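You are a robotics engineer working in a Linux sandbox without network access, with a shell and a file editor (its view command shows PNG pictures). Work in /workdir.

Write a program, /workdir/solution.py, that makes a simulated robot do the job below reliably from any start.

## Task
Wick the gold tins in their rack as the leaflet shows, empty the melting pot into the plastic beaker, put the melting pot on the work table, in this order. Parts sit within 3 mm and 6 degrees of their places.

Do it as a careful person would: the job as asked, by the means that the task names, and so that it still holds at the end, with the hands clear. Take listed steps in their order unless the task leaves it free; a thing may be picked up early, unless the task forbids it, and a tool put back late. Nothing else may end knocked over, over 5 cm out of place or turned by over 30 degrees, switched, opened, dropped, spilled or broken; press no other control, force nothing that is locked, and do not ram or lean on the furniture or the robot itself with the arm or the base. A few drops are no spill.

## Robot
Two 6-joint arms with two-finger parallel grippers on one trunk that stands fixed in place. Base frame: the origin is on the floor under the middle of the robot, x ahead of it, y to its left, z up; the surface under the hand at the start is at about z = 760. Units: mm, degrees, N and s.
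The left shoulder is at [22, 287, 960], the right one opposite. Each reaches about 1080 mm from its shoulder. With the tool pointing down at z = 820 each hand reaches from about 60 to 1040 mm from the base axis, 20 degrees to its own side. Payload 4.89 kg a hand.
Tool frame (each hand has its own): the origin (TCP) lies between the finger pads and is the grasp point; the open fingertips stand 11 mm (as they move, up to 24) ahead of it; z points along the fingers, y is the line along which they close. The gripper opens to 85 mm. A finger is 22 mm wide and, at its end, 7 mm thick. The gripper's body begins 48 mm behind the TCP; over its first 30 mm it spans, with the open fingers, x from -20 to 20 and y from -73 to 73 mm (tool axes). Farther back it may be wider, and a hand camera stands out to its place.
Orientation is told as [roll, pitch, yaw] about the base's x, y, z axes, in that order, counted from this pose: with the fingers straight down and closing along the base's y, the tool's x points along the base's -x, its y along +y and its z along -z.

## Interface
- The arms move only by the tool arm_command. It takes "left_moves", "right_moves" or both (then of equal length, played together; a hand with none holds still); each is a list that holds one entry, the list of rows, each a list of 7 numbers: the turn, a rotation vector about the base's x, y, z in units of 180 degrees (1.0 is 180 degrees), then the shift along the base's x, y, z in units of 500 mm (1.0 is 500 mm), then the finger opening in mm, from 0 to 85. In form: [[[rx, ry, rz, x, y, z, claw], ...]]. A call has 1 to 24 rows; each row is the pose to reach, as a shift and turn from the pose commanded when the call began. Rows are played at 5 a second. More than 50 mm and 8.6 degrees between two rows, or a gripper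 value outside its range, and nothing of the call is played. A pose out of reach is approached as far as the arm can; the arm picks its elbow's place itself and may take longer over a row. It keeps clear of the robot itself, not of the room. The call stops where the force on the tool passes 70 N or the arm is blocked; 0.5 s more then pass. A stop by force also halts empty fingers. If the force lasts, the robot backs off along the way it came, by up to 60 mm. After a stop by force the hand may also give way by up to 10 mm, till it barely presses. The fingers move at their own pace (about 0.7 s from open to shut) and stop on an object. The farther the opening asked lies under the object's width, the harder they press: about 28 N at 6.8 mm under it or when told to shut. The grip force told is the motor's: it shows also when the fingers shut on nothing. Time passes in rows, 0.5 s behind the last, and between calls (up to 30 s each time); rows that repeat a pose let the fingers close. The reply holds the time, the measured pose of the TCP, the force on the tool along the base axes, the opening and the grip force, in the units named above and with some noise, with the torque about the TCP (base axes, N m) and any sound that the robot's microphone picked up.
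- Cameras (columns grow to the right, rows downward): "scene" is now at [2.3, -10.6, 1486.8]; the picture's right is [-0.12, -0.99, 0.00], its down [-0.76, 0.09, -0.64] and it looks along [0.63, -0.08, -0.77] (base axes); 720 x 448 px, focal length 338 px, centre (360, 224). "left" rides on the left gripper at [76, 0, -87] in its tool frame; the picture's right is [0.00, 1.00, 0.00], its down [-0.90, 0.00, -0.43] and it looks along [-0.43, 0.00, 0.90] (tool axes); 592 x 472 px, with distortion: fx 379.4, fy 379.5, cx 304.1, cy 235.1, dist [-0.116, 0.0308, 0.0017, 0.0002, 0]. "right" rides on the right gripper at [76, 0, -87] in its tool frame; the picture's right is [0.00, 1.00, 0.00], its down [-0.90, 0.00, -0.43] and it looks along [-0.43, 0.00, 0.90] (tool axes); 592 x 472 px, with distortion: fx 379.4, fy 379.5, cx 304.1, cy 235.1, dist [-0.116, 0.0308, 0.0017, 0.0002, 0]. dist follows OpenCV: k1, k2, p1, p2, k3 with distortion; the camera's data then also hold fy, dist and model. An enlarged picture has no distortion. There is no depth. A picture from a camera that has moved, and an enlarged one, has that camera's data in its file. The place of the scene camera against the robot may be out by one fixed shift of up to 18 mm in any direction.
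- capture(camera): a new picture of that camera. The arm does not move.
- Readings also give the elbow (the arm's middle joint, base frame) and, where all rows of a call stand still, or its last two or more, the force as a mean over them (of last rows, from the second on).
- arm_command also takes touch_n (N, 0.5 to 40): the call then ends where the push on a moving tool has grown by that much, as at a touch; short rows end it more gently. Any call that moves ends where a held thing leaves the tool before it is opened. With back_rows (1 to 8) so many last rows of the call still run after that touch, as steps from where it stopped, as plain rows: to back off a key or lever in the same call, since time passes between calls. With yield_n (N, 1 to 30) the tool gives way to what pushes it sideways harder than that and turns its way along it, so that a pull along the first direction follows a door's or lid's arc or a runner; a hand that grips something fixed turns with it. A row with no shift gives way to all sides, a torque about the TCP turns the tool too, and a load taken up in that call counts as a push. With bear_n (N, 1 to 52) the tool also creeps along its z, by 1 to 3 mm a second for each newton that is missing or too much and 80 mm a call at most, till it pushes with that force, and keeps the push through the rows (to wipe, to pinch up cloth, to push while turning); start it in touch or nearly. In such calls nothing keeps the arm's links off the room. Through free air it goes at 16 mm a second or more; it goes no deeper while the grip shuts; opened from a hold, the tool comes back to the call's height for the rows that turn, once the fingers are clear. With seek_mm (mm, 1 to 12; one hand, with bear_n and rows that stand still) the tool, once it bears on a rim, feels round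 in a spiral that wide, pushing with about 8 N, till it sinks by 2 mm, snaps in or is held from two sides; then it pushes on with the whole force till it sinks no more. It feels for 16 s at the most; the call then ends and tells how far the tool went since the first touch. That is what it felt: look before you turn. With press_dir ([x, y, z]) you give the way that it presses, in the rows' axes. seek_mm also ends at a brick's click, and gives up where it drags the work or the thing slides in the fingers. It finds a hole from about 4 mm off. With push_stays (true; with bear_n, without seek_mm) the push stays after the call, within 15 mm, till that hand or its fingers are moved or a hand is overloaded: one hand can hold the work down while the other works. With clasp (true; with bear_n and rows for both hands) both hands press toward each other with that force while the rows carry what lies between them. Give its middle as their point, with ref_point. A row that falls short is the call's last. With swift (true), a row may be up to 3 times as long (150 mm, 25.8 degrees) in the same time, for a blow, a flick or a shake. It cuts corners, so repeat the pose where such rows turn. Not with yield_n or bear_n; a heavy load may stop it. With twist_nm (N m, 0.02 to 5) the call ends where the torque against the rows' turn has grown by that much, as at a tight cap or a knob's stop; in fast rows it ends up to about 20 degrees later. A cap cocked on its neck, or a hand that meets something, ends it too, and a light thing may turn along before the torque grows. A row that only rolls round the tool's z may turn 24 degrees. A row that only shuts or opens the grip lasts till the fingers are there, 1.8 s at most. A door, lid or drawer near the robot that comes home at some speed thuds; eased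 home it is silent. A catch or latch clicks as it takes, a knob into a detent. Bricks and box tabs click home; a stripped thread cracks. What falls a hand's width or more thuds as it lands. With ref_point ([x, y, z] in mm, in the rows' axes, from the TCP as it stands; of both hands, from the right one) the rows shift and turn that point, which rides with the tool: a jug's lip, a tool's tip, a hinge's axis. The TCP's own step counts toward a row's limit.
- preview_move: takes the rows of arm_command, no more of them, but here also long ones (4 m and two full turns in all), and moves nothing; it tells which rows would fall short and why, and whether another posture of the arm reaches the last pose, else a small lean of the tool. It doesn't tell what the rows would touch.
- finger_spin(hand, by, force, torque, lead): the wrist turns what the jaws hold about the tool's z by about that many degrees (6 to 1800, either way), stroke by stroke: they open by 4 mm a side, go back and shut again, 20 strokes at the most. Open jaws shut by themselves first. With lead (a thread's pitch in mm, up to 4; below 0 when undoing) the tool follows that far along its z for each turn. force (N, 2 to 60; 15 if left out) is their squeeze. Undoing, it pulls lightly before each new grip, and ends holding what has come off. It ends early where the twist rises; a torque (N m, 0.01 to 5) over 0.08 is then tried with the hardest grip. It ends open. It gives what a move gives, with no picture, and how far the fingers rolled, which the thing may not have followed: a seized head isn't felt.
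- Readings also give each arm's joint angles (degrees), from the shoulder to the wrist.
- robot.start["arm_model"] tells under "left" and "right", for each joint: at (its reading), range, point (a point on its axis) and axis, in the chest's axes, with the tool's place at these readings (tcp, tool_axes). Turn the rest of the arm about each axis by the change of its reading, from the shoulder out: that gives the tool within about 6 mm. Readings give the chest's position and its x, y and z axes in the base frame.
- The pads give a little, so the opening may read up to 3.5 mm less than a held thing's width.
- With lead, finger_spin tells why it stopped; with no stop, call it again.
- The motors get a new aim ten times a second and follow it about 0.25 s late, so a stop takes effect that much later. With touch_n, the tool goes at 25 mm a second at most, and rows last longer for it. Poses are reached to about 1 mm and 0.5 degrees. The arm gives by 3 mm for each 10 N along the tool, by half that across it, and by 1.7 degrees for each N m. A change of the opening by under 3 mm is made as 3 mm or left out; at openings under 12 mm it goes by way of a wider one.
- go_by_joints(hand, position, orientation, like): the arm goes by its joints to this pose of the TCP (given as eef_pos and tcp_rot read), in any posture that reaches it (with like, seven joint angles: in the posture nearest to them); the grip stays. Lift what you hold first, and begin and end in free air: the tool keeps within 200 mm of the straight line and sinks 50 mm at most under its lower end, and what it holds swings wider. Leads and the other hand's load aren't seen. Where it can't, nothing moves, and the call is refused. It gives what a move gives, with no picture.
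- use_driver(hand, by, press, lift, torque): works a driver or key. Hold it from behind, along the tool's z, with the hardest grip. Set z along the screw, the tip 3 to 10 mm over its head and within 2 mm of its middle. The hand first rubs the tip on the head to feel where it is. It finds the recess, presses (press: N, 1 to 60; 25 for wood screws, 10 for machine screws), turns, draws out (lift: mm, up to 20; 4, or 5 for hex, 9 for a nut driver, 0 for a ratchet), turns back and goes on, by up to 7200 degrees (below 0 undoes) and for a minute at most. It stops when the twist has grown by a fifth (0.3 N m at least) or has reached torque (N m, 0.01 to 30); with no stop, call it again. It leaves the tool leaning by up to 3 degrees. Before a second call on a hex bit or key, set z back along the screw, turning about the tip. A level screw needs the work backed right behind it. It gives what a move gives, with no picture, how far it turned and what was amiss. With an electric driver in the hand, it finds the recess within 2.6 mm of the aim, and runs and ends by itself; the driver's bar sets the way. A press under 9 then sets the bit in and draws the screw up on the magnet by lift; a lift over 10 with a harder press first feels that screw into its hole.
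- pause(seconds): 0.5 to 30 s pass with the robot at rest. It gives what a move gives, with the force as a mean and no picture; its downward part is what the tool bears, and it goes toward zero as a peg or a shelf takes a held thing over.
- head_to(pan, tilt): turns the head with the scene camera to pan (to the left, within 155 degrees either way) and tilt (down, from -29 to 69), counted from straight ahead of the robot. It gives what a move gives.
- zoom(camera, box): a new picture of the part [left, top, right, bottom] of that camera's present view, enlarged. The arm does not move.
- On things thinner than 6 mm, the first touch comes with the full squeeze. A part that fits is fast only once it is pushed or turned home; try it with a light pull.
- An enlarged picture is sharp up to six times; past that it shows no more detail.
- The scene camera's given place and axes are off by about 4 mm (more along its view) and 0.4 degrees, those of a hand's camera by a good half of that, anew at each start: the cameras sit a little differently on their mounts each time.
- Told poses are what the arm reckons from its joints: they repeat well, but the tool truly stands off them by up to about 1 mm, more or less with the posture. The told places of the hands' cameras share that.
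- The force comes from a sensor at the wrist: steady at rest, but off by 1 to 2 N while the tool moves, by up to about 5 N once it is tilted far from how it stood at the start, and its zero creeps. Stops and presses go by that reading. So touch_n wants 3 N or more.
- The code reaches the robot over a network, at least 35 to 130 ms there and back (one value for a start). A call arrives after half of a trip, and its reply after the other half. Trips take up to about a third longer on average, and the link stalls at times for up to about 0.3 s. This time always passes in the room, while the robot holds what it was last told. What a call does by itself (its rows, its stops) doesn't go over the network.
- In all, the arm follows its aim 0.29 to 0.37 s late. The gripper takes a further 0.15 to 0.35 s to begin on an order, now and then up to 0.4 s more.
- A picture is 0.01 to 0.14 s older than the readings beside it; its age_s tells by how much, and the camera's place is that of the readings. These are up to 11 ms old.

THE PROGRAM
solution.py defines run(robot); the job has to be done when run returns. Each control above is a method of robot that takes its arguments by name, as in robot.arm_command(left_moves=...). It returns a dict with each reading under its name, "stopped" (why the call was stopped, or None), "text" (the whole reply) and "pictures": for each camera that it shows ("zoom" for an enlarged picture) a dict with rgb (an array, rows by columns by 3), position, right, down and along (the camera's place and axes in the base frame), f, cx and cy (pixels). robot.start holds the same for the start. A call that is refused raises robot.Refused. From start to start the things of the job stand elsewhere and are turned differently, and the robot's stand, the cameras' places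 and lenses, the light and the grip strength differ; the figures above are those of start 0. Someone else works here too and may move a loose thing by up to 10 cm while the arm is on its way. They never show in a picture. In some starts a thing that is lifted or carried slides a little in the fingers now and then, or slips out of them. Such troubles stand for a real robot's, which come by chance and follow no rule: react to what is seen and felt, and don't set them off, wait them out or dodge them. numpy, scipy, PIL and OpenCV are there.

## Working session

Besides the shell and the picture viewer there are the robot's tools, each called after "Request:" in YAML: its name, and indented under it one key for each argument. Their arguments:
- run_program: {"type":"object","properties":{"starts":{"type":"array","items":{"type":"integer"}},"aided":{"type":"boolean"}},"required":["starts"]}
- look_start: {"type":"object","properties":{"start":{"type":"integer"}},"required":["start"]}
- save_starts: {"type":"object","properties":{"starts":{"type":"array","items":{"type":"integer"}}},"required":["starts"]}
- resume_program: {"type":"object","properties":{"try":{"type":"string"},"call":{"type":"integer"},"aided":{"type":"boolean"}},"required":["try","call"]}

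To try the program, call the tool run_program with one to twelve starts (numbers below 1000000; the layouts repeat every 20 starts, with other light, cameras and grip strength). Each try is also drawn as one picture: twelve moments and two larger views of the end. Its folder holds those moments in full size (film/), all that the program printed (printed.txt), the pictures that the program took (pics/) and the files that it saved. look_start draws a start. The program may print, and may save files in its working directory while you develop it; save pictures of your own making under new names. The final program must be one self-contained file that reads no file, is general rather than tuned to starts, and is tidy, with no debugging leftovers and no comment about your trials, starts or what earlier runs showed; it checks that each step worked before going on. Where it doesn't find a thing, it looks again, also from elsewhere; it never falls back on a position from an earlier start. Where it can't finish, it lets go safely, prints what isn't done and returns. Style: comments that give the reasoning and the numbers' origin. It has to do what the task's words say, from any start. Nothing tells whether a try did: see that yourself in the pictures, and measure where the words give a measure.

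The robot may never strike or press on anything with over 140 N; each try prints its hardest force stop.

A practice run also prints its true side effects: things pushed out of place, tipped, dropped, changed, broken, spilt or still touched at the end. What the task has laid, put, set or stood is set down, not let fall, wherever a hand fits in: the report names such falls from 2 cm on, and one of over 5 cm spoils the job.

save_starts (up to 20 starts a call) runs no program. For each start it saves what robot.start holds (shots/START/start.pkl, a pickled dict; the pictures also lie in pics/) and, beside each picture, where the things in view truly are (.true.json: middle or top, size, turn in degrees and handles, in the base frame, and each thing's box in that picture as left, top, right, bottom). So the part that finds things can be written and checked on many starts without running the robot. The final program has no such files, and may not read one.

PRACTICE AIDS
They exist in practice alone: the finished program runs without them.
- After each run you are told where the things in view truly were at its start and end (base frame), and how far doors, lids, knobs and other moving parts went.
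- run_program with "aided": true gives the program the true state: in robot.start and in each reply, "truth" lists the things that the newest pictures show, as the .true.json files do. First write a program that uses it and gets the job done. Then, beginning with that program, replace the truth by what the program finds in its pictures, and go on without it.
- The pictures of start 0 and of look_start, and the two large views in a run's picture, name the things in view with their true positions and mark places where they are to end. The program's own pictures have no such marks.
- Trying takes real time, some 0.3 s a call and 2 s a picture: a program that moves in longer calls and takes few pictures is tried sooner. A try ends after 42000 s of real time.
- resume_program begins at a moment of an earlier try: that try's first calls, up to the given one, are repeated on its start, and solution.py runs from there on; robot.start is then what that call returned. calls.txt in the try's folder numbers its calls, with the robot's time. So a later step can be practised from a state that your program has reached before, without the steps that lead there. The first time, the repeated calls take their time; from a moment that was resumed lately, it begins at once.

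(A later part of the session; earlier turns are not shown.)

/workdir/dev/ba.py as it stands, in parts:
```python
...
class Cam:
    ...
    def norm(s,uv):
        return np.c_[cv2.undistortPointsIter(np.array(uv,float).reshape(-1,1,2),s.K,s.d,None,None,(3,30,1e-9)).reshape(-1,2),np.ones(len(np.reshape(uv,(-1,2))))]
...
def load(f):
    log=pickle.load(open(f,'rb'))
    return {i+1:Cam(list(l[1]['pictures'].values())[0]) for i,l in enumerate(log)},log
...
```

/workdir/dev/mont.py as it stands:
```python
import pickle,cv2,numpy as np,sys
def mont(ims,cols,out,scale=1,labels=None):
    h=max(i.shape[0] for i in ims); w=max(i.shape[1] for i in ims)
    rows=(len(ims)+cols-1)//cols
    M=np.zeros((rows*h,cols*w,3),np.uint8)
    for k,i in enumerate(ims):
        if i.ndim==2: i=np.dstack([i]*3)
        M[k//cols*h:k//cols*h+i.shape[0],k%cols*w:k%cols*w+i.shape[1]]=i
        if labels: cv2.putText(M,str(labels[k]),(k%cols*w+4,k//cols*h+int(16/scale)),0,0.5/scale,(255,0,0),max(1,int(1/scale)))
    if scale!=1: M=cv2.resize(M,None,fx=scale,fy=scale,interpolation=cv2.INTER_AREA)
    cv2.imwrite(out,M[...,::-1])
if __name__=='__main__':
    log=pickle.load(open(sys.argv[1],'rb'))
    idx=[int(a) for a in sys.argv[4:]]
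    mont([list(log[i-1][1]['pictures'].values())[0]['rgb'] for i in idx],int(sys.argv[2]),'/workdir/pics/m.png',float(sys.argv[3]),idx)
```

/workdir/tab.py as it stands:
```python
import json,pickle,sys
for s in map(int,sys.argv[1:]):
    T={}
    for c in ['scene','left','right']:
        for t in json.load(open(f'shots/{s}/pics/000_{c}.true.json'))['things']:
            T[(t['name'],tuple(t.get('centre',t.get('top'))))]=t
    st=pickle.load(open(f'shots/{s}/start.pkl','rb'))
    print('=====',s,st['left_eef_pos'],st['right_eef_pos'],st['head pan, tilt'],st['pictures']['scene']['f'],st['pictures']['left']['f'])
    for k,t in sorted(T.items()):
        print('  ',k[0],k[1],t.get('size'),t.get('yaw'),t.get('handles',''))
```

Request:
run_program:
  starts: [0]
  aided: true

```text
start 0: the program ran to its end; ended at 181 s after 102 calls; force stops 0; side effects: none; picture: runs/009_start0/film.png
truly, at the start (base frame, mm): wicking rack middle [471.0, -126.0, 790.0], turned 137.0 degrees; gold tealight tin middle [491.0, 116.0, 773.0], turned -90.0 degrees; gold tealight tin middle [512.0, 23.0, 773.0], turned -125.0 degrees; gold tealight tin middle [432.0, 132.0, 773.0], turned -157.0 degrees; gold tealight tin middle [419.0, 44.0, 773.0], turned -90.0 degrees; tabbed wick middle [540.0, -317.0, 780.0], turned -88.0 degrees; tabbed wick middle [359.0, -425.0, 780.0], turned -7.0 degrees; tabbed wick middle [362.0, -381.0, 780.0], turned 40.0 degrees; tabbed wick middle [360.0, -296.0, 780.0], turned 105.0 degrees; wick bar middle [455.0, -335.0, 779.0], turned -90.0 degrees; wick bar middle [505.0, -335.0, 779.0], turned -90.0 degrees; melting pot middle [760.0, 220.0, 864.0], turned -110.0 degrees; plastic beaker middle [740.0, 40.0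, 816.0], turned 63.0 degrees; work table top [765.0, -422.0, 760.0], turned -90.0 degrees; tin board middle [455.0, 80.0, 764.0], turned -90.0 degrees; wicking leaflet middle [526.0, -664.0, 893.0], turned -81.0 degrees
truly, at the end (base frame, mm): wicking rack middle [471.0, -126.0, 790.0], turned 137.0 degrees; gold tealight tin middle [491.0, 116.0, 773.0], turned -90.0 degrees; gold tealight tin middle [512.0, 23.0, 773.0], turned -125.0 degrees; gold tealight tin middle [432.0, 132.0, 773.0], turned -157.0 degrees; gold tealight tin middle [419.0, 44.0, 773.0], turned -90.0 degrees; tabbed wick middle [540.0, -317.0, 780.0], turned -88.0 degrees; tabbed wick middle [359.0, -425.0, 780.0], turned -7.0 degrees; tabbed wick middle [362.0, -381.0, 780.0], turned 40.0 degrees; tabbed wick middle [360.0, -296.0, 780.0], turned 105.0 degrees; wick bar middle [455.0, -335.0, 779.0], turned -90.0 degrees; wick bar middle [505.0, -335.0, 779.0], turned -90.0 degrees; melting pot middle [760.0, 220.0, 864.0], turned -110.0 degrees; plastic beaker middle [740.0, 40.0, 816.0], turned 63.0 degrees; fringed coaster middle [718.0, -334.0, 762.0], turned -90.0 degrees; wick board middle [450.0, -335.0, 767.0], turned -90.0 degrees; wicked tealight tin middle [767.0, -181.0, 770.0], turned 4.0 degrees
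   0. ]
[0. 0. 0.] 6 [-0.4 -0.4  0.5  0.   0.   0. ] [-0.4 -0.4  0.5  0.   0.   0. ] [-0.4 -0.4  0.5  0.   0.   0. ]
[0. 0. 0.] 6 [-0.4 -0.4  0.5  0.   0.   0. ] [-0.4 -0.4  0.5  0.   0.   0. ] [-0.4 -0.4  0.5  0.   0.   0. ]
[0. 0. 0.] 6 [-0.4 -0.4  0.5  0.   0.   0. ] [-0.4 -0.4  0.5  0.   0.   0. ] [-0.4 -0.4  0.5  0.   0.   0. ]
[0. 0. 0.] 6 [-0.4 -0.4  0.5 -0.  -0.1 -0.3] [-0.4 -0.4  0.5 -0.  -0.1 -0.2] [-0.4 -0.4  0.5 -0.  -0.1 -0.2]
[100.5 -99.5 -30. ] 6 [ 0.5 -0.3  0.3  0.1 -0.  -0.2] [ 0.2  0.1  0.3 -0.  -0.1 -0.2] [ 0.2  0.1  0.3 -0.  -0.1 -0.2]
stopped in row 19 (right hand): the force on the tool changed by as much as was asked; the commanded pose now lies on the row's line, as far along as the tool got [ 620.1 -289.9  770.8] [-0.3 -0.3  1.7] 85.2
  rest [ 620.1 -289.9  770.8] [-0.5 -0.1  1.2]
stopped in row 13 (right hand): the force on the tool changed by as much as was asked; the commanded pose now lies on the row's line, as far along as the tool got [ 620.  -289.9  779. ] [ 0.  -0.6  1. ] 60.5
  rest [ 619.9 -289.9  779. ] [ 0.1 -0.6  0.3]
stopped in row 11 (right hand): the force on the tool changed by as much as was asked; the commanded pose now lies on the row's line, as far along as the tool got [ 619.9 -289.8  782. ] [-0.1 -0.4  0.3] 44.3
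  rest [ 619.9 -289.8  782. ] [ 0.4 -0.5  0.3]
stopped in row 10 (right hand): the force on the tool changed by as much as was asked; the commanded pose now lies on the row's line, as far along as the tool got [ 619.7 -290.1  782.9] [-0.4 -0.2  0.8] 36.3
  rest [ 619.7 -290.1  782.9] [-0.5 -0.3  0.6]
stopped in row 9 (right hand): the force on the tool changed by as much as was asked; the commanded pose now lies on the row's line, as far along as the tool got [ 620.1 -289.9  784.3] [ 0.6 -0.3  0.3] 20.5
  rest [ 620.2 -289.9  784.3] [ 0.1 -0.5  0. ]
stopped in row 9 (right hand): the force on the tool changed by as much as was asked; the commanded pose now lies on the row's line, as far along as the tool got [ 619.9 -290.1  784.3] [-0.2 -0.4  0.8] 12.4
  rest [ 619.9 -290.1  784.4] [-0.1 -0.5  0.5]
stopped in row 10 (right hand): the force on the tool changed by as much as was asked; the commanded pose now lies on the row's line, as far along as the tool got [ 620.  -290.3  783.9] [ 0.3 -0.5  0.7] 0.0
  rest [ 620.1 -290.3  783.9] [-0.2 -0.9  0.5]
20 20.1 0.0 | 14 13.9 0.1 | 12 10.8 0.0 | 10 9.6 0.0 | 8 9.6 0.1 | 5 5.6 0.1 | 2 1.2 0.0 | 0 0.0 23.0 | 5 5.9 0.2 | 8 8.1 0.1 | 11 10.8 0.0 | 14 13.9 0.2 |
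```

```bash
cd /workdir; head -26 runs/009_start0/printed.txt
```

```text
[  62.4  145.8 -305.2] 14 [-0.3  0.   0.3 -0.1  0.   0. ] [-0.3 -0.1  0.2  0.   0.   0. ] [-0.3 -0.1  0.2  0.   0.   0. ]
[  0.   0. -20.] 3 [0.  0.  0.3 0.  0.  0. ] [ 0.1 -0.1  0.4  0.   0.   0. ] [ 0.1 -0.1  0.4  0.   0.   0. ]
[ 0.  0. 20.] 3 [-0.2 -0.2  0.4  0.   0.   0. ] [-0.1 -0.2  0.4  0.   0.   0. ] [-0.1 -0.2  0.4  0.   0.   0. ]
[1. 0. 0.] 1 [ 0.  -0.3  0.3  0.   0.   0. ] [ 0.1 -0.3  0.3  0.   0.   0. ] [ 0.1 -0.3  0.3  0.   0.   0. ]
[0.5 0.  0. ] 1 [-0.4 -0.3  0.3  0.   0.   0. ] [-0.4 -0.3  0.3  0.   0.   0. ] [-0.4 -0.3  0.3  0.   0.   0. ]
[-0.5  0.   0. ] 1 [ 0.1 -0.3  0.3  0.   0.   0. ] [ 0.1 -0.3  0.3  0.   0.   0. ] [ 0.1 -0.3  0.3  0.   0.   0. ]
[-0.5  0.   0. ] 1 [ 0.6 -0.3  0.3  0.   0.   0. ] [ 0.6 -0.3  0.3  0.   0.   0. ] [ 0.6 -0.3  0.3  0.   0.   0. ]
[-1.  0.  0.] 1 [-0.3 -0.1  0.3  0.   0.   0. ] [-0.4 -0.2  0.4  0.   0.   0. ] [-0.4 -0.1  0.3  0.   0.   0. ]
[0.  0.5 0. ] 1 [-0.4 -0.7  0.3  0.   0.   0. ] [-0.4 -0.7  0.3  0.   0.   0. ] [-0.4 -0.6  0.3  0.   0.   0. ]
[0.  0.5 0. ] 1 [-0.2 -0.1  0.6  0.   0.   0. ] [-0.2 -0.1  0.5  0.   0.   0. ] [-0.1 -0.2  0.6  0.   0.   0. ]
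[ 0.  -0.5  0. ] 1 [-0.1  0.4  0.6  0.   0.   0. ] [-0.1  0.3  0.6  0.   0.   0. ] [-0.1  0.4  0.6  0.   0.   0. ]
[ 0. -1.  0.] 1 [-0.2  0.3  0.2  0.   0.   0. ] [-0.3  0.4  0.2  0.   0.   0. ] [-0.3  0.4  0.2  0.   0.   0. ]
[  0.   0. -20.] 10 [-0.3  0.4  0.1  0.   0.   0. ] [-0.2  0.4  0.1  0.   0.   0. ] [-0.2  0.4  0.1  0.   0.   0. ]
[  0.   0. -20.] 10 [ 1.   1.7  4.  -0.1 -0.5  0.1] [ 1.2  1.5  3.9 -0.1 -0.5  0.1] [ 1.1  1.4  3.8 -0.1 -0.4  0.1]
[ 0.  0. 40.] 2 [ 0.4 -0.1  0.   0.  -0.1  0. ] [ 0.4  0.  -0.2  0.   0.   0. ] [ 0.4  0.  -0.1  0.   0.   0. ]
[-100.  100.   50.] 4 [-0.3 -0.4  0.3 -0.1 -0.2 -0. ] [ 0.  -0.7  0.1  0.   0.   0. ] [ 0.  -0.7  0.1  0.   0.   0. ]
[  0.   0. -20.] 10 [-0.3 -0.5  0.4  0.   0.   0. ] [-0.4 -0.5  0.5  0.   0.   0. ] [-0.4 -0.5  0.5  0.   0.   0. ]
[0. 0. 0.] 6 [-0.4 -0.4  0.5  0.   0.   0.1] [-0.4 -0.4  0.5  0.   0.   0. ] [-0.4 -0.4  0.5  0.   0.   0. ]
[0. 0. 0.] 6 [-0.4 -0.4  0.5  0.   0.   0. ] [-0.4 -0.4  0.5  0.   0.   0. ] [-0.4 -0.4  0.5  0.   0.   0. ]
[0. 0. 0.] 6 [-0.4 -0.4  0.5  0.   0.   0. ] [-0.4 -0.4  0.5  0.   0.   0. ] [-0.4 -0.4  0.5  0.   0.   0. ]
[0. 0. 0.] 6 [-0.4 -0.4  0.5  0.   0.   0. ] [-0.4 -0.4  0.5  0.   0.   0. ] [-0.4 -0.4  0.5  0.   0.   0. ]
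[0. 0. 0.] 6 [-0.4 -0.4  0.5 -0.  -0.1 -0.3] [-0.4 -0.4  0.5 -0.  -0.1 -0.2] [-0.4 -0.4  0.5 -0.  -0.1 -0.2]
[100.5 -99.5 -30. ] 6 [ 0.5 -0.3  0.3  0.1 -0.  -0.2] [ 0.2  0.1  0.3 -0.  -0.1 -0.2] [ 0.2  0.1  0.3 -0.  -0.1 -0.2]
stopped in row 19 (right hand): the force on the tool changed by as much as was asked; the commanded pose now lies on the row's line, as far along as the tool got [ 620.1 -289.9  770.8] [-0.3 -0.3  1.7] 85.2
  rest [ 620.1 -289.9  770.8] [-0.5 -0.1  1.2]
stopped in row 13 (right hand): the force on the tool changed by as much as was asked; the commanded pose now lies on the row's line, as far along as the tool got [ 620.  -289.9  779. ] [ 0.  -0.6  1. ] 60.5
```

```bash
cd /workdir; python3 -c "
import cv2,glob,numpy as np
f=sorted(glob.glob('runs/009_start0/film/*.png')); print(f)
a=[cv2.imread(x)[60:330,400:720] for x in (f[0],f[2],f[3],f[4],f[7],f[11])]
cv2.imwrite('pics/m.png',cv2.resize(np.vstack([np.hstack(a[:3]),np.hstack(a[3:])]),None,fx=1.5,fy=1.5))"; sed -n 38,44p runs/009_start0/calls.txt
```

```text
['runs/009_start0/film/00_0s.png', 'runs/009_start0/film/01_12s.png', 'runs/009_start0/film/02_30s.png', 'runs/009_start0/film/03_42s.png', 'runs/009_start0/film/04_61s.png', 'runs/009_start0/film/05_73s.png', 'runs/009_start0/film/06_89s.png', 'runs/009_start0/film/07_99s.png', 'runs/009_start0/film/08_123s.png', 'runs/009_start0/film/09_138s.png', 'runs/009_start0/film/10_165s.png', 'runs/009_start0/film/11_181s.png']
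38 56.3 s pause
39 58.3 s pause
40 61.0 s arm_command
41 62.1 s pause
42 64.2 s pause
43 65.3 s arm_command
44 66.4 s pause
```

View /workdir/pics/m.png

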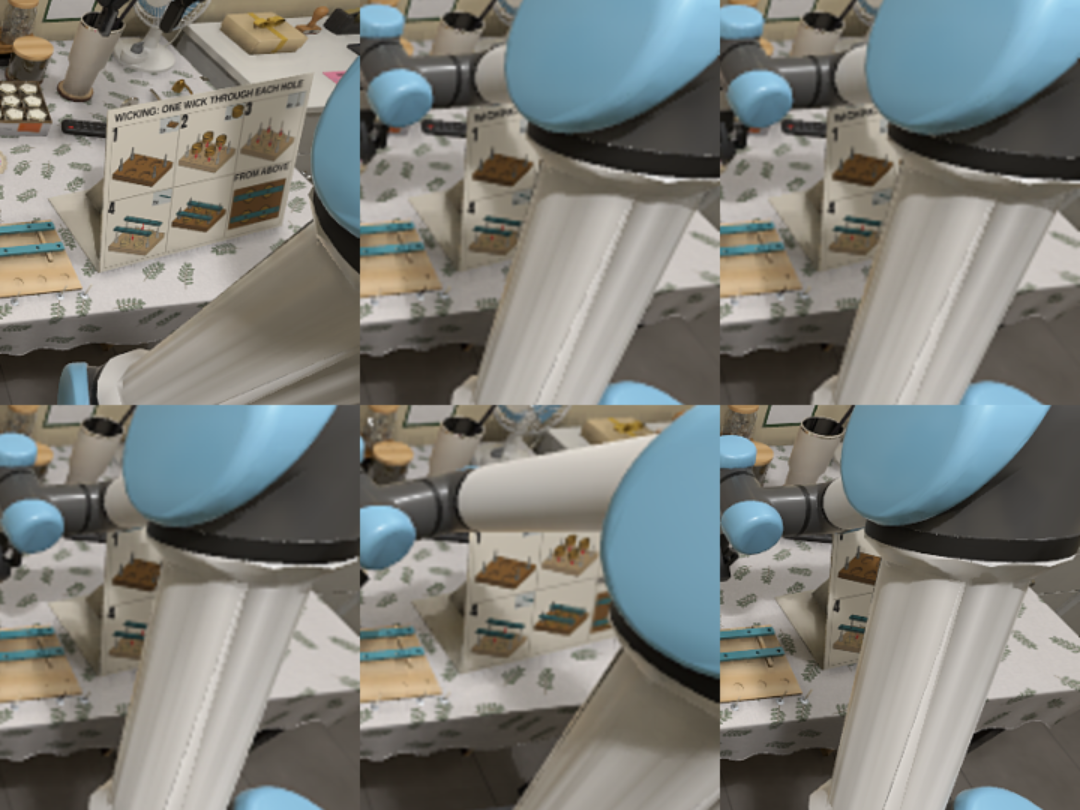

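```bash
mkdir -p /workdir/src; cd /workdir
cat > src/a_base.py <<'E'
import copy

import cv2
import numpy as np
from scipy.optimize import least_squares
from scipy.spatial.transform import Rotation

UP = np.array([0.0, 0.0, 1.0])
TOOL_DOWN = np.diag([-1.0, 1.0, -1.0])  # the tool's axes at roll = pitch = yaw = 0


class Trouble(Exception):
    """A step that can't be finished; the text says what is amiss."""


def turn(axis, degrees):
    return Rotation.from_rotvec(np.radians(degrees) * np.asarray(axis, float)).as_matrix()


def spin(degrees):
    return turn(UP, degrees)


def wrap(degrees, period=360.0):
    return (degrees + period / 2) % period - period / 2


def unit(v):
    return v / (np.linalg.norm(v, axis=-1, keepdims=True) + 1e-12)


def heading(v):
    return float(np.degrees(np.arctan2(v[1], v[0])))


def apart(a, b):
    """Distance as seen from above."""
    return np.linalg.norm(np.asarray(a)[..., :2] - np.asarray(b)[..., :2], axis=-1)


def tool_axes(yaw, lean=0.0, roll=0.0):
    """The tool's axes. It leans about its closing line; a positive lean raises the camera."""
    return spin(yaw) @ turn([1, 0, 0], roll) @ turn([0, 1, 0], lean) @ TOOL_DOWN


def fingertip(opening):
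    """How far the fingertips stand ahead of the TCP (measured by touching the table)."""
    return float(np.interp(opening, [0, 20, 36, 44, 60, 85], [24, 24.3, 22.9, 22, 19, 10.8]))


class View:
    """One picture with its camera."""

    def __init__(self, picture):
        self.rgb = picture.get("rgb")
        self.eye = np.array(picture["position"], float)
        u, _, vt = np.linalg.svd(np.array([picture[k] for k in ("right", "down", "along")], float).T)
        self.axes = u @ vt
        self.f = np.array([picture["f"], picture.get("fy", picture["f"])], float)
        # The told centre counts from a pixel's corner, OpenCV from its middle.
        self.centre = np.array([picture["cx"], picture["cy"]], float) - 0.5
        self.dist = np.array(picture.get("dist", np.zeros(5)), float)
        self.size = np.array(self.rgb.shape[1::-1])
        self.tcp = self.tool = self.opening = None  # set for a hand's camera
        self._tones = {}

    def corrected(self, error):
        """The view with its camera shifted (mm) and turned (degrees) in the camera's own axes."""
        view = copy.copy(self)
        view.eye = self.eye + self.axes @ error[:3]
        view.axes = self.axes @ Rotation.from_rotvec(np.radians(error[3:6])).as_matrix()
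        return view

    def depth(self, points):
        return (np.asarray(points, float) - self.eye) @ self.axes[:, 2]

    def project(self, points):
        q = (np.asarray(points, float) - self.eye) @ self.axes
        z = np.maximum(q[..., 2], 1e-3)
        # Clipped, as the lens polynomial would fold far points back into the picture.
        x, y = np.clip(q[..., 0] / z, -3, 3), np.clip(q[..., 1] / z, -3, 3)
        k1, k2, p1, p2, k3 = self.dist
        r = np.minimum(x * x + y * y, 2.0)
        gain = 1 + r * (k1 + r * (k2 + r * k3))
        bent = [x * gain + 2 * p1 * x * y + p2 * (r + 2 * x * x), y * gain + p1 * (r + 2 * y * y) + 2 * p2 * x * y]
        return np.stack(bent, -1) * self.f + self.centre

    def rays(self, pixels):
        matrix = np.array([[self.f[0], 0, self.centre[0]], [0, self.f[1], self.centre[1]], [0, 0, 1]])
        flat = cv2.undistortPointsIter(np.array(pixels, float).reshape(-1, 1, 2), matrix, self.dist, None, None,
                                       (cv2.TERM_CRITERIA_COUNT, 12, 0)).reshape(-1, 2)
        return unit(np.c_[flat, np.ones(len(flat))] @ self.axes.T)

    def on_level(self, pixels, z):
        rays = self.rays(pixels)
        return self.eye + rays * ((z - self.eye[2]) / np.minimum(rays[:, 2], -1e-3))[:, None]


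class Arm:
    """One arm with its gripper and camera. A pose is a TCP position and (yaw, lean, roll)."""

    def __init__(self, robot, name):
        self.robot, self.name = robot, name
        self.model = robot.start["arm_model"][name]
        self.chest = np.array(robot.start["chest position"], float)
        self.read(robot.start)
        self.aim_pos, self.aim_axes = self.pos, self.axes  # rows count from the pose last commanded
        self.angles = np.array([robot.start[name + "_tcp_rot"][2], 0.0, 0.0])
        self.claw = 85.0
        self.lens = View(robot.start["pictures"][name])
        self.mount_pos = (self.lens.eye - self.pos) @ self.axes
        self.mount_axes = self.axes.T @ self.lens.axes
        self.camera_error = np.zeros(6)

    def read(self, reply):
        self.pos = np.array(reply[self.name + "_eef_pos"], float)
        self.axes = Rotation.from_euler("xyz", reply[self.name + "_tcp_rot"], degrees=True).as_matrix() @ TOOL_DOWN
        self.joints = np.array(reply[self.name + "_joint angles"], float)
        self.opening = reply[self.name + "_opening"]
        self.force = np.array(reply[self.name + "_contact_force"], float)

    def follow(self, poses, **options):
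        """Plays the poses, one a row. Returns why the arm stopped early, or None."""
        for first in range(0, len(poses), 24):
            part = poses[first:first + 24]
            rows = [np.r_[Rotation.from_matrix(tool_axes(*angles) @ self.aim_axes.T).as_rotvec() / np.pi,
                          (pos - self.aim_pos) / 500, self.claw].tolist() for pos, angles in part]
            reply = self.robot.arm_command(**{self.name + "_moves": [rows]}, **options)
            self.read(reply)
            pos, angles = part[-1]
            if reply["stopped"] or np.linalg.norm(self.pos - pos) > 6:
                off = [np.linalg.norm(p - self.pos) + 100 * np.linalg.norm(tool_axes(*a) - self.axes) for p, a in part]
                self.aim_pos, self.aim_axes = self.pos, self.axes
                self.angles = np.array(part[int(np.argmin(off))][1], float)
                return reply["stopped"] or "it fell short of its aim"
            self.aim_pos, self.aim_axes, self.angles = np.array(pos, float), tool_axes(*angles), np.array(angles, float)
        return None

    def line_to(self, pos, angles, step, turn_step):
        """Rows for a straight move that eases in and out; the steps are those at its fastest."""
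        pos, angles = np.array(pos, float), np.array(angles, float)
        steps = max(np.linalg.norm(pos - self.aim_pos) / step, np.abs(angles - self.angles).sum() / turn_step)
        count = int(np.ceil(steps)) + (3 if steps > 2 else 1)
        pace = np.minimum(np.minimum(np.arange(1, count + 1), np.arange(count, 0, -1)) / 2.5, 1)
        return [(self.aim_pos + t * (pos - self.aim_pos), self.angles + t * (angles - self.angles))
                for t in np.cumsum(pace) / pace.sum()]

    def move(self, pos, angles=None, step=40.0, turn_step=7.0, **options):
        rows = self.line_to(pos, self.angles if angles is None else angles, step, turn_step)
        return self.follow(rows + rows[-1:], **options)  # the last row twice, to be at rest for a picture

    def grip(self, opening):
        """Six rows: the fingers begin up to 0.75 s late and need up to 0.7 s."""
        self.claw = float(opening)
        return self.follow([(self.aim_pos, self.angles)] * 6)

    def camera_at(self, target, distance, yaw, slant):
        """The pose that points the camera at a target, slant degrees off straight down."""
        own_slant = np.degrees(np.arccos(self.mount_axes[2, 2]))
        angles = (yaw, own_slant - slant, 0.0)
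        axes = tool_axes(*angles)
        return np.asarray(target) - distance * axes @ self.mount_axes[:, 2] - axes @ self.mount_pos, angles

    def look(self, around=None, margin=0.0):
        """A picture: all of the view, or enlarged to the given points with a margin (mm)."""
        if around is None:
            view = View(self.robot.capture(camera=self.name)["pictures"][self.name])
        else:
            lens = copy.copy(self.lens)
            lens.eye, lens.axes = self.pos + self.axes @ self.mount_pos, self.axes @ self.mount_axes
            around = np.reshape(around, (-1, 3))
            pixels = lens.project(around)
            pad = margin * lens.f[0] / max(lens.depth(around).min(), 50)
            low, high = np.maximum(pixels.min(0) - pad, 0), np.minimum(pixels.max(0) + pad, lens.size)
            half = lens.size * np.clip(((high - low) / lens.size).max(), 1 / 6, 0.95) / 2  # sharp up to six times
            middle = np.clip((low + high) / 2, half, lens.size - half)
            box = np.r_[middle - half, middle + half].round().tolist()
            view = View(self.robot.zoom(camera=self.name, box=box)["pictures"]["zoom"])
        view.tool = view.axes @ self.mount_axes.T
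        view.tcp = view.eye - view.tool @ self.mount_pos
        view.opening = self.opening
        return view.corrected(self.camera_error)

    def links(self, joints):
        """TCP, tool axes and each joint's axis and point at these joint angles."""
        rot, shift, axes, points = np.eye(3), self.chest, [], []
        for axis, point, change in zip(np.array(self.model["axis"]), np.array(self.model["point"]),
                                       joints - self.model["at"]):
            axes.append(rot @ axis)
            points.append(rot @ point + shift)
            step = turn(axis, change)
            rot, shift = rot @ step, shift + rot @ (point - step @ point)
        return rot @ self.model["tcp"] + shift, rot @ np.array(self.model["tool_axes"]).T, np.array(axes), np.array(points)

    def solve(self, pos, angles, near):
        """Joint angles for a pose, in the posture of near; None if out of reach or at a joint's end."""
        joints, wanted = np.array(near, float), tool_axes(*angles)
        for _ in range(40):
            tcp, tool, axes, points = self.links(joints)
            miss = np.r_[(pos - tcp) / 300, Rotation.from_matrix(wanted @ tool.T).as_rotvec()]
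            if np.abs(miss).max() < 2e-3:
                low, high = np.array(self.model["range"]).T
                inside = (joints > low + 4) & (joints < high - 4) | (low == high)
                return joints if inside.all() else None
            jacobian = np.vstack([np.cross(axes, tcp - points).T / 300, axes.T])
            change = np.linalg.solve(jacobian.T @ jacobian + 1e-3 * np.eye(7), jacobian.T @ miss)
            joints += np.degrees(change * min(1, 0.5 / np.abs(change).max()))
        return None
E
cat > dev/gather.py <<'E'

def run(robot):
    import pickle
    L,R=Arm(robot,'left'),Arm(robot,'right')
    T={}
    def tr(reply):
        for t in reply.get('truth',[]): T[(t['name'],tuple(t.get('centre',t.get('top'))))]=t
    cap,zo=robot.capture,robot.zoom
    class P:
        def __getattr__(s,n):
            f=getattr(robot,n)
            if n not in('capture','zoom'): return f
            def g(**k):
                r=f(**k); tr(r); return r
            return g
    L.robot=R.robot=P()
    tr(robot.start)
    get=lambda n:[np.array(k[1]) for k in T if k[0]==n]
    log={}
    def see(A,tag,target,d,yaw,slant,zoom=None):
        s=A.move(*A.camera_at(target,d,yaw,slant))
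        if s: print(tag,s)
        log.setdefault(tag,[]).append(A.look() if zoom is None else A.look(target,zoom))
    log['scene']=[View(robot.start['pictures']['scene'])]
    bars=np.mean(get('wick bar'),0); board=bars+[-30,0,0]; rack=get('wicking rack')[0]; tins=np.mean(get('gold tealight tin'),0)
    L.move([420,480,1180],(0,0,0))
    leaf=board+[60,-230,130]
    see(R,'leaf',leaf,400,-50,45); see(R,'leaf',leaf+[60,0,0],400,-75,40); see(R,'leaf',leaf+[-50,0,0],400,-30,30)
    see(R,'board',board,330,0,25); see(R,'board',board,330,-45,42); see(R,'board',board,330,-90,42); see(R,'board',board,330,-130,35)
    for w in get('tabbed wick')[:4]:
        R.move([*R.pos[:2],max(R.pos[2],960)])
        see(R,'wick',w,230,-70,35,45)
    R.move([*R.pos[:2],980])
    see(R,'rackR',rack,260,60,25,110)
    R.move([450,-400,1180],(0,0,0))
    see(L,'tins',tins,330,0,25); see(L,'tins',tins,330,-70,35); see(L,'tins',tins,330,80,15)
    see(L,'rackL',rack,260,-90,25,110)
    mid=tins+[230,20,60]
    L.move([*L.pos[:2],1050])
    see(L,'back',mid,400,0,25); see(L,'back',mid,380,-40,40); see(L,'back',mid,380,40,40); see(L,'back',mid+[0,100,0],400,0,15)
    b=get('plastic beaker')[0]+[0,0,45]
    see(L,'beaker',b,280,0,15,70); see(L,'beaker',b,280,-40,35,70); see(L,'beaker',b,280,40,35,70)
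    free=rack+[150,-100,-30]
    see(L,'free',free,380,-40,25); see(L,'free',free,380,-10,42)
    for v in log.values():
        for i,a in enumerate(v): v[i]=a.__dict__
    pickle.dump((log,T),open('log.pkl','wb'))
    print({k[0]:k[1] for k in T if 'leaflet' in k[0]},len(get('tabbed wick')))
E
cat > build.sh <<'E'
#!/bin/bash
cd /workdir; python3 - "$@" <<'P'
import glob,sys
s='\n\n'.join(open(f).read() for f in sorted(glob.glob('src/*.py')))
open('dev/sol.py','w').write(s)
open('solution.py','w').write(s+''.join(open(f).read() for f in sys.argv[1:]))
P
E
chmod +x build.sh; ./build.sh dev/gather.py
```

```text
(no output)
```

Request:
run_program:
  starts: [22,26]
  aided: true

```text
start 22: the program ran to its end; ended at 113 s after 60 calls; force stops 0; side effects: none; picture: runs/010_start22/film.png
truly, at the start (base frame, mm): wicking rack middle [457.0, -124.0, 790.0], turned -77.0 degrees; gold tealight tin middle [482.0, 117.0, 773.0], turned -7.0 degrees; gold tealight tin middle [483.0, 30.0, 773.0], turned -35.0 degrees; gold tealight tin middle [403.0, 113.0, 773.0], turned -93.0 degrees; gold tealight tin middle [400.0, 41.0, 773.0], turned -93.0 degrees; tabbed wick middle [360.0, -401.0, 780.0], turned -155.0 degrees; tabbed wick middle [361.0, -346.0, 780.0], turned 151.0 degrees; tabbed wick middle [541.0, -310.0, 780.0], turned 57.0 degrees; tabbed wick middle [541.0, -419.0, 780.0], turned -138.0 degrees; wick bar middle [455.0, -335.0, 779.0], turned -90.0 degrees; wick bar middle [505.0, -335.0, 779.0], turned -90.0 degrees; melting pot middle [793.0, 225.0, 864.0], turned -103.0 degrees; plastic beaker middle [602.0, 47.0, 805.0], turned -24.0 degrees; work table top [765.0, -422.0, 760.0], turned -90.0 degrees; wick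 board middle [450.0, -335.0, 767.0], turned -90.0 degrees
truly, at the end (base frame, mm): wicking rack middle [457.0, -124.0, 790.0], turned -77.0 degrees; gold tealight tin middle [482.0, 117.0, 773.0], turned -7.0 degrees; gold tealight tin middle [483.0, 30.0, 773.0], turned -35.0 degrees; gold tealight tin middle [403.0, 113.0, 773.0], turned -93.0 degrees; gold tealight tin middle [400.0, 41.0, 773.0], turned -93.0 degrees; tabbed wick middle [360.0, -401.0, 780.0], turned -155.0 degrees; tabbed wick middle [361.0, -346.0, 780.0], turned 151.0 degrees; tabbed wick middle [541.0, -310.0, 780.0], turned 57.0 degrees; tabbed wick middle [541.0, -419.0, 780.0], turned -138.0 degrees; wick bar middle [455.0, -335.0, 779.0], turned -90.0 degrees; wick bar middle [505.0, -335.0, 779.0], turned -90.0 degrees; melting pot middle [793.0, 225.0, 864.0], turned -103.0 degrees; plastic beaker middle [602.0, 47.0, 805.0], turned -24.0 degrees; work table top [765.0, -422.0, 760.0], turned -90.0 degrees; wick board middle [450.0, -335.0, 767.0], turned -90.0 degrees; paper tissue middle [674.0, -102.0, 765.0], its own corners [[688.0, -54.0, 762.0], [684.0, -53.0, 762.0], [684.0, -54.0, 763.0], [688.0, -55.0, 764.0]], 28% lying open
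truly, parts that move: power strip switch turns from -12 (shut) to 12 (open) degrees: 12 at the start, 12 to 12 on the way, 12 at the end
{'wicking leaflet': (551.0, -673.0, 893.0)} 4

start 26: the program ran to its end; ended at 109 s after 60 calls; force stops 0; side effects: none; picture: runs/010_start26/film.png
truly, at the start (base frame, mm): wicking rack middle [440.0, -134.0, 790.0], turned -173.0 degrees; gold tealight tin middle [449.0, 68.0, 773.0], turned 180.0 degrees; gold tealight tin middle [440.0, 1.0, 773.0], turned 19.0 degrees; gold tealight tin middle [370.0, 104.0, 773.0], turned -129.0 degrees; gold tealight tin middle [376.0, 0.0, 773.0], turned -169.0 degrees; tabbed wick middle [371.0, -260.0, 784.0], turned 43.0 degrees; tabbed wick middle [307.0, -236.0, 780.0], turned 7.0 degrees; wick bar middle [431.0, -327.0, 779.0], turned -90.0 degrees; wick bar middle [481.0, -327.0, 779.0], turned -90.0 degrees; melting pot middle [732.0, 224.0, 864.0], turned -109.0 degrees; plastic beaker middle [614.0, 31.0, 810.0], turned 43.0 degrees; work table top [715.0, -423.0, 760.0], turned -90.0 degrees; tin board middle [415.0, 54.0, 764.0], turned -80.0 degrees
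truly, at the end (base frame, mm): wicking rack middle [440.0, -134.0, 790.0], turned -173.0 degrees; gold tealight tin middle [449.0, 68.0, 773.0], turned 180.0 degrees; gold tealight tin middle [440.0, 1.0, 773.0], turned 19.0 degrees; gold tealight tin middle [370.0, 104.0, 773.0], turned -129.0 degrees; gold tealight tin middle [376.0, 0.0, 773.0], turned -169.0 degrees; tabbed wick middle [354.0, -439.0, 780.0], turned -154.0 degrees; tabbed wick middle [371.0, -260.0, 784.0], turned 43.0 degrees; tabbed wick middle [307.0, -236.0, 780.0], turned 7.0 degrees; tabbed wick middle [371.0, -392.0, 784.0], turned -90.0 degrees; wick bar middle [431.0, -327.0, 779.0], turned -90.0 degrees; wick bar middle [481.0, -327.0, 779.0], turned -90.0 degrees; melting pot middle [732.0, 224.0, 864.0], turned -109.0 degrees; plastic beaker middle [614.0, 31.0, 810.0], turned 43.0 degrees; work table top [715.0, -423.0, 760.0], turned -90.0 degrees; wick board middle [426.0, -327.0, 767.0], turned -90.0 degrees; paper tissue middle [624.0, -102.0, 765.0], its own corners [[638.0, -54.0, 762.0], [634.0, -54.0, 762.0], [634.0, -54.0, 763.0], [638.0, -55.0, 764.0]], 28% lying open
truly, parts that move: power strip switch turns from -12 (shut) to 12 (open) degrees: 12 at the start, 12 to 12 on the way, 12 at the end; heat dial turns from 0 (shut) to 180 (open) degrees: 0 at the start, 0 to 0 on the way, 0 at the end
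{'wicking leaflet': (480.0, -678.0, 893.0)} 4
```

```bash
cd /workdir/dev; cat > util.py <<'E'
import pickle,glob,numpy as np,cv2,sol
from sol import *
from mont import mont
np.set_printoptions(precision=2,suppress=True,linewidth=170)
def mkview(d):
    v=View.__new__(View); v.__dict__.update(d); v._tones={}; return v
def loadlog(f):
    log,T=pickle.load(open(f,'rb'))
    return {k:[mkview(d) for d in v] for k,v in log.items()},T
def tr(T,n): return [t for k,t in T.items() if k[0]==n]
def show(ims,cols,scale=1,labels=None): mont(ims,cols,'/workdir/pics/m.png',scale,labels)
def dots(v,P,im=None,col=(255,0,255),r=12):
    im=v.rgb.copy() if im is None else im
    for u in v.project(np.reshape(P,(-1,3))): cv2.circle(im,tuple(np.clip(u*16,-1e5,1e5).round().astype(int).tolist()),r,col,-1,cv2.LINE_AA,4)
    return im
E
python3 -c "
from util import *
l,T=loadlog('../runs/010_start22/log.pkl')
a=[(k,v) for k in l if k!='scene' for v in l[k]]
show([v.rgb for k,v in a],5,.62,[k for k,v in a])"
```

```text
(no output)
```

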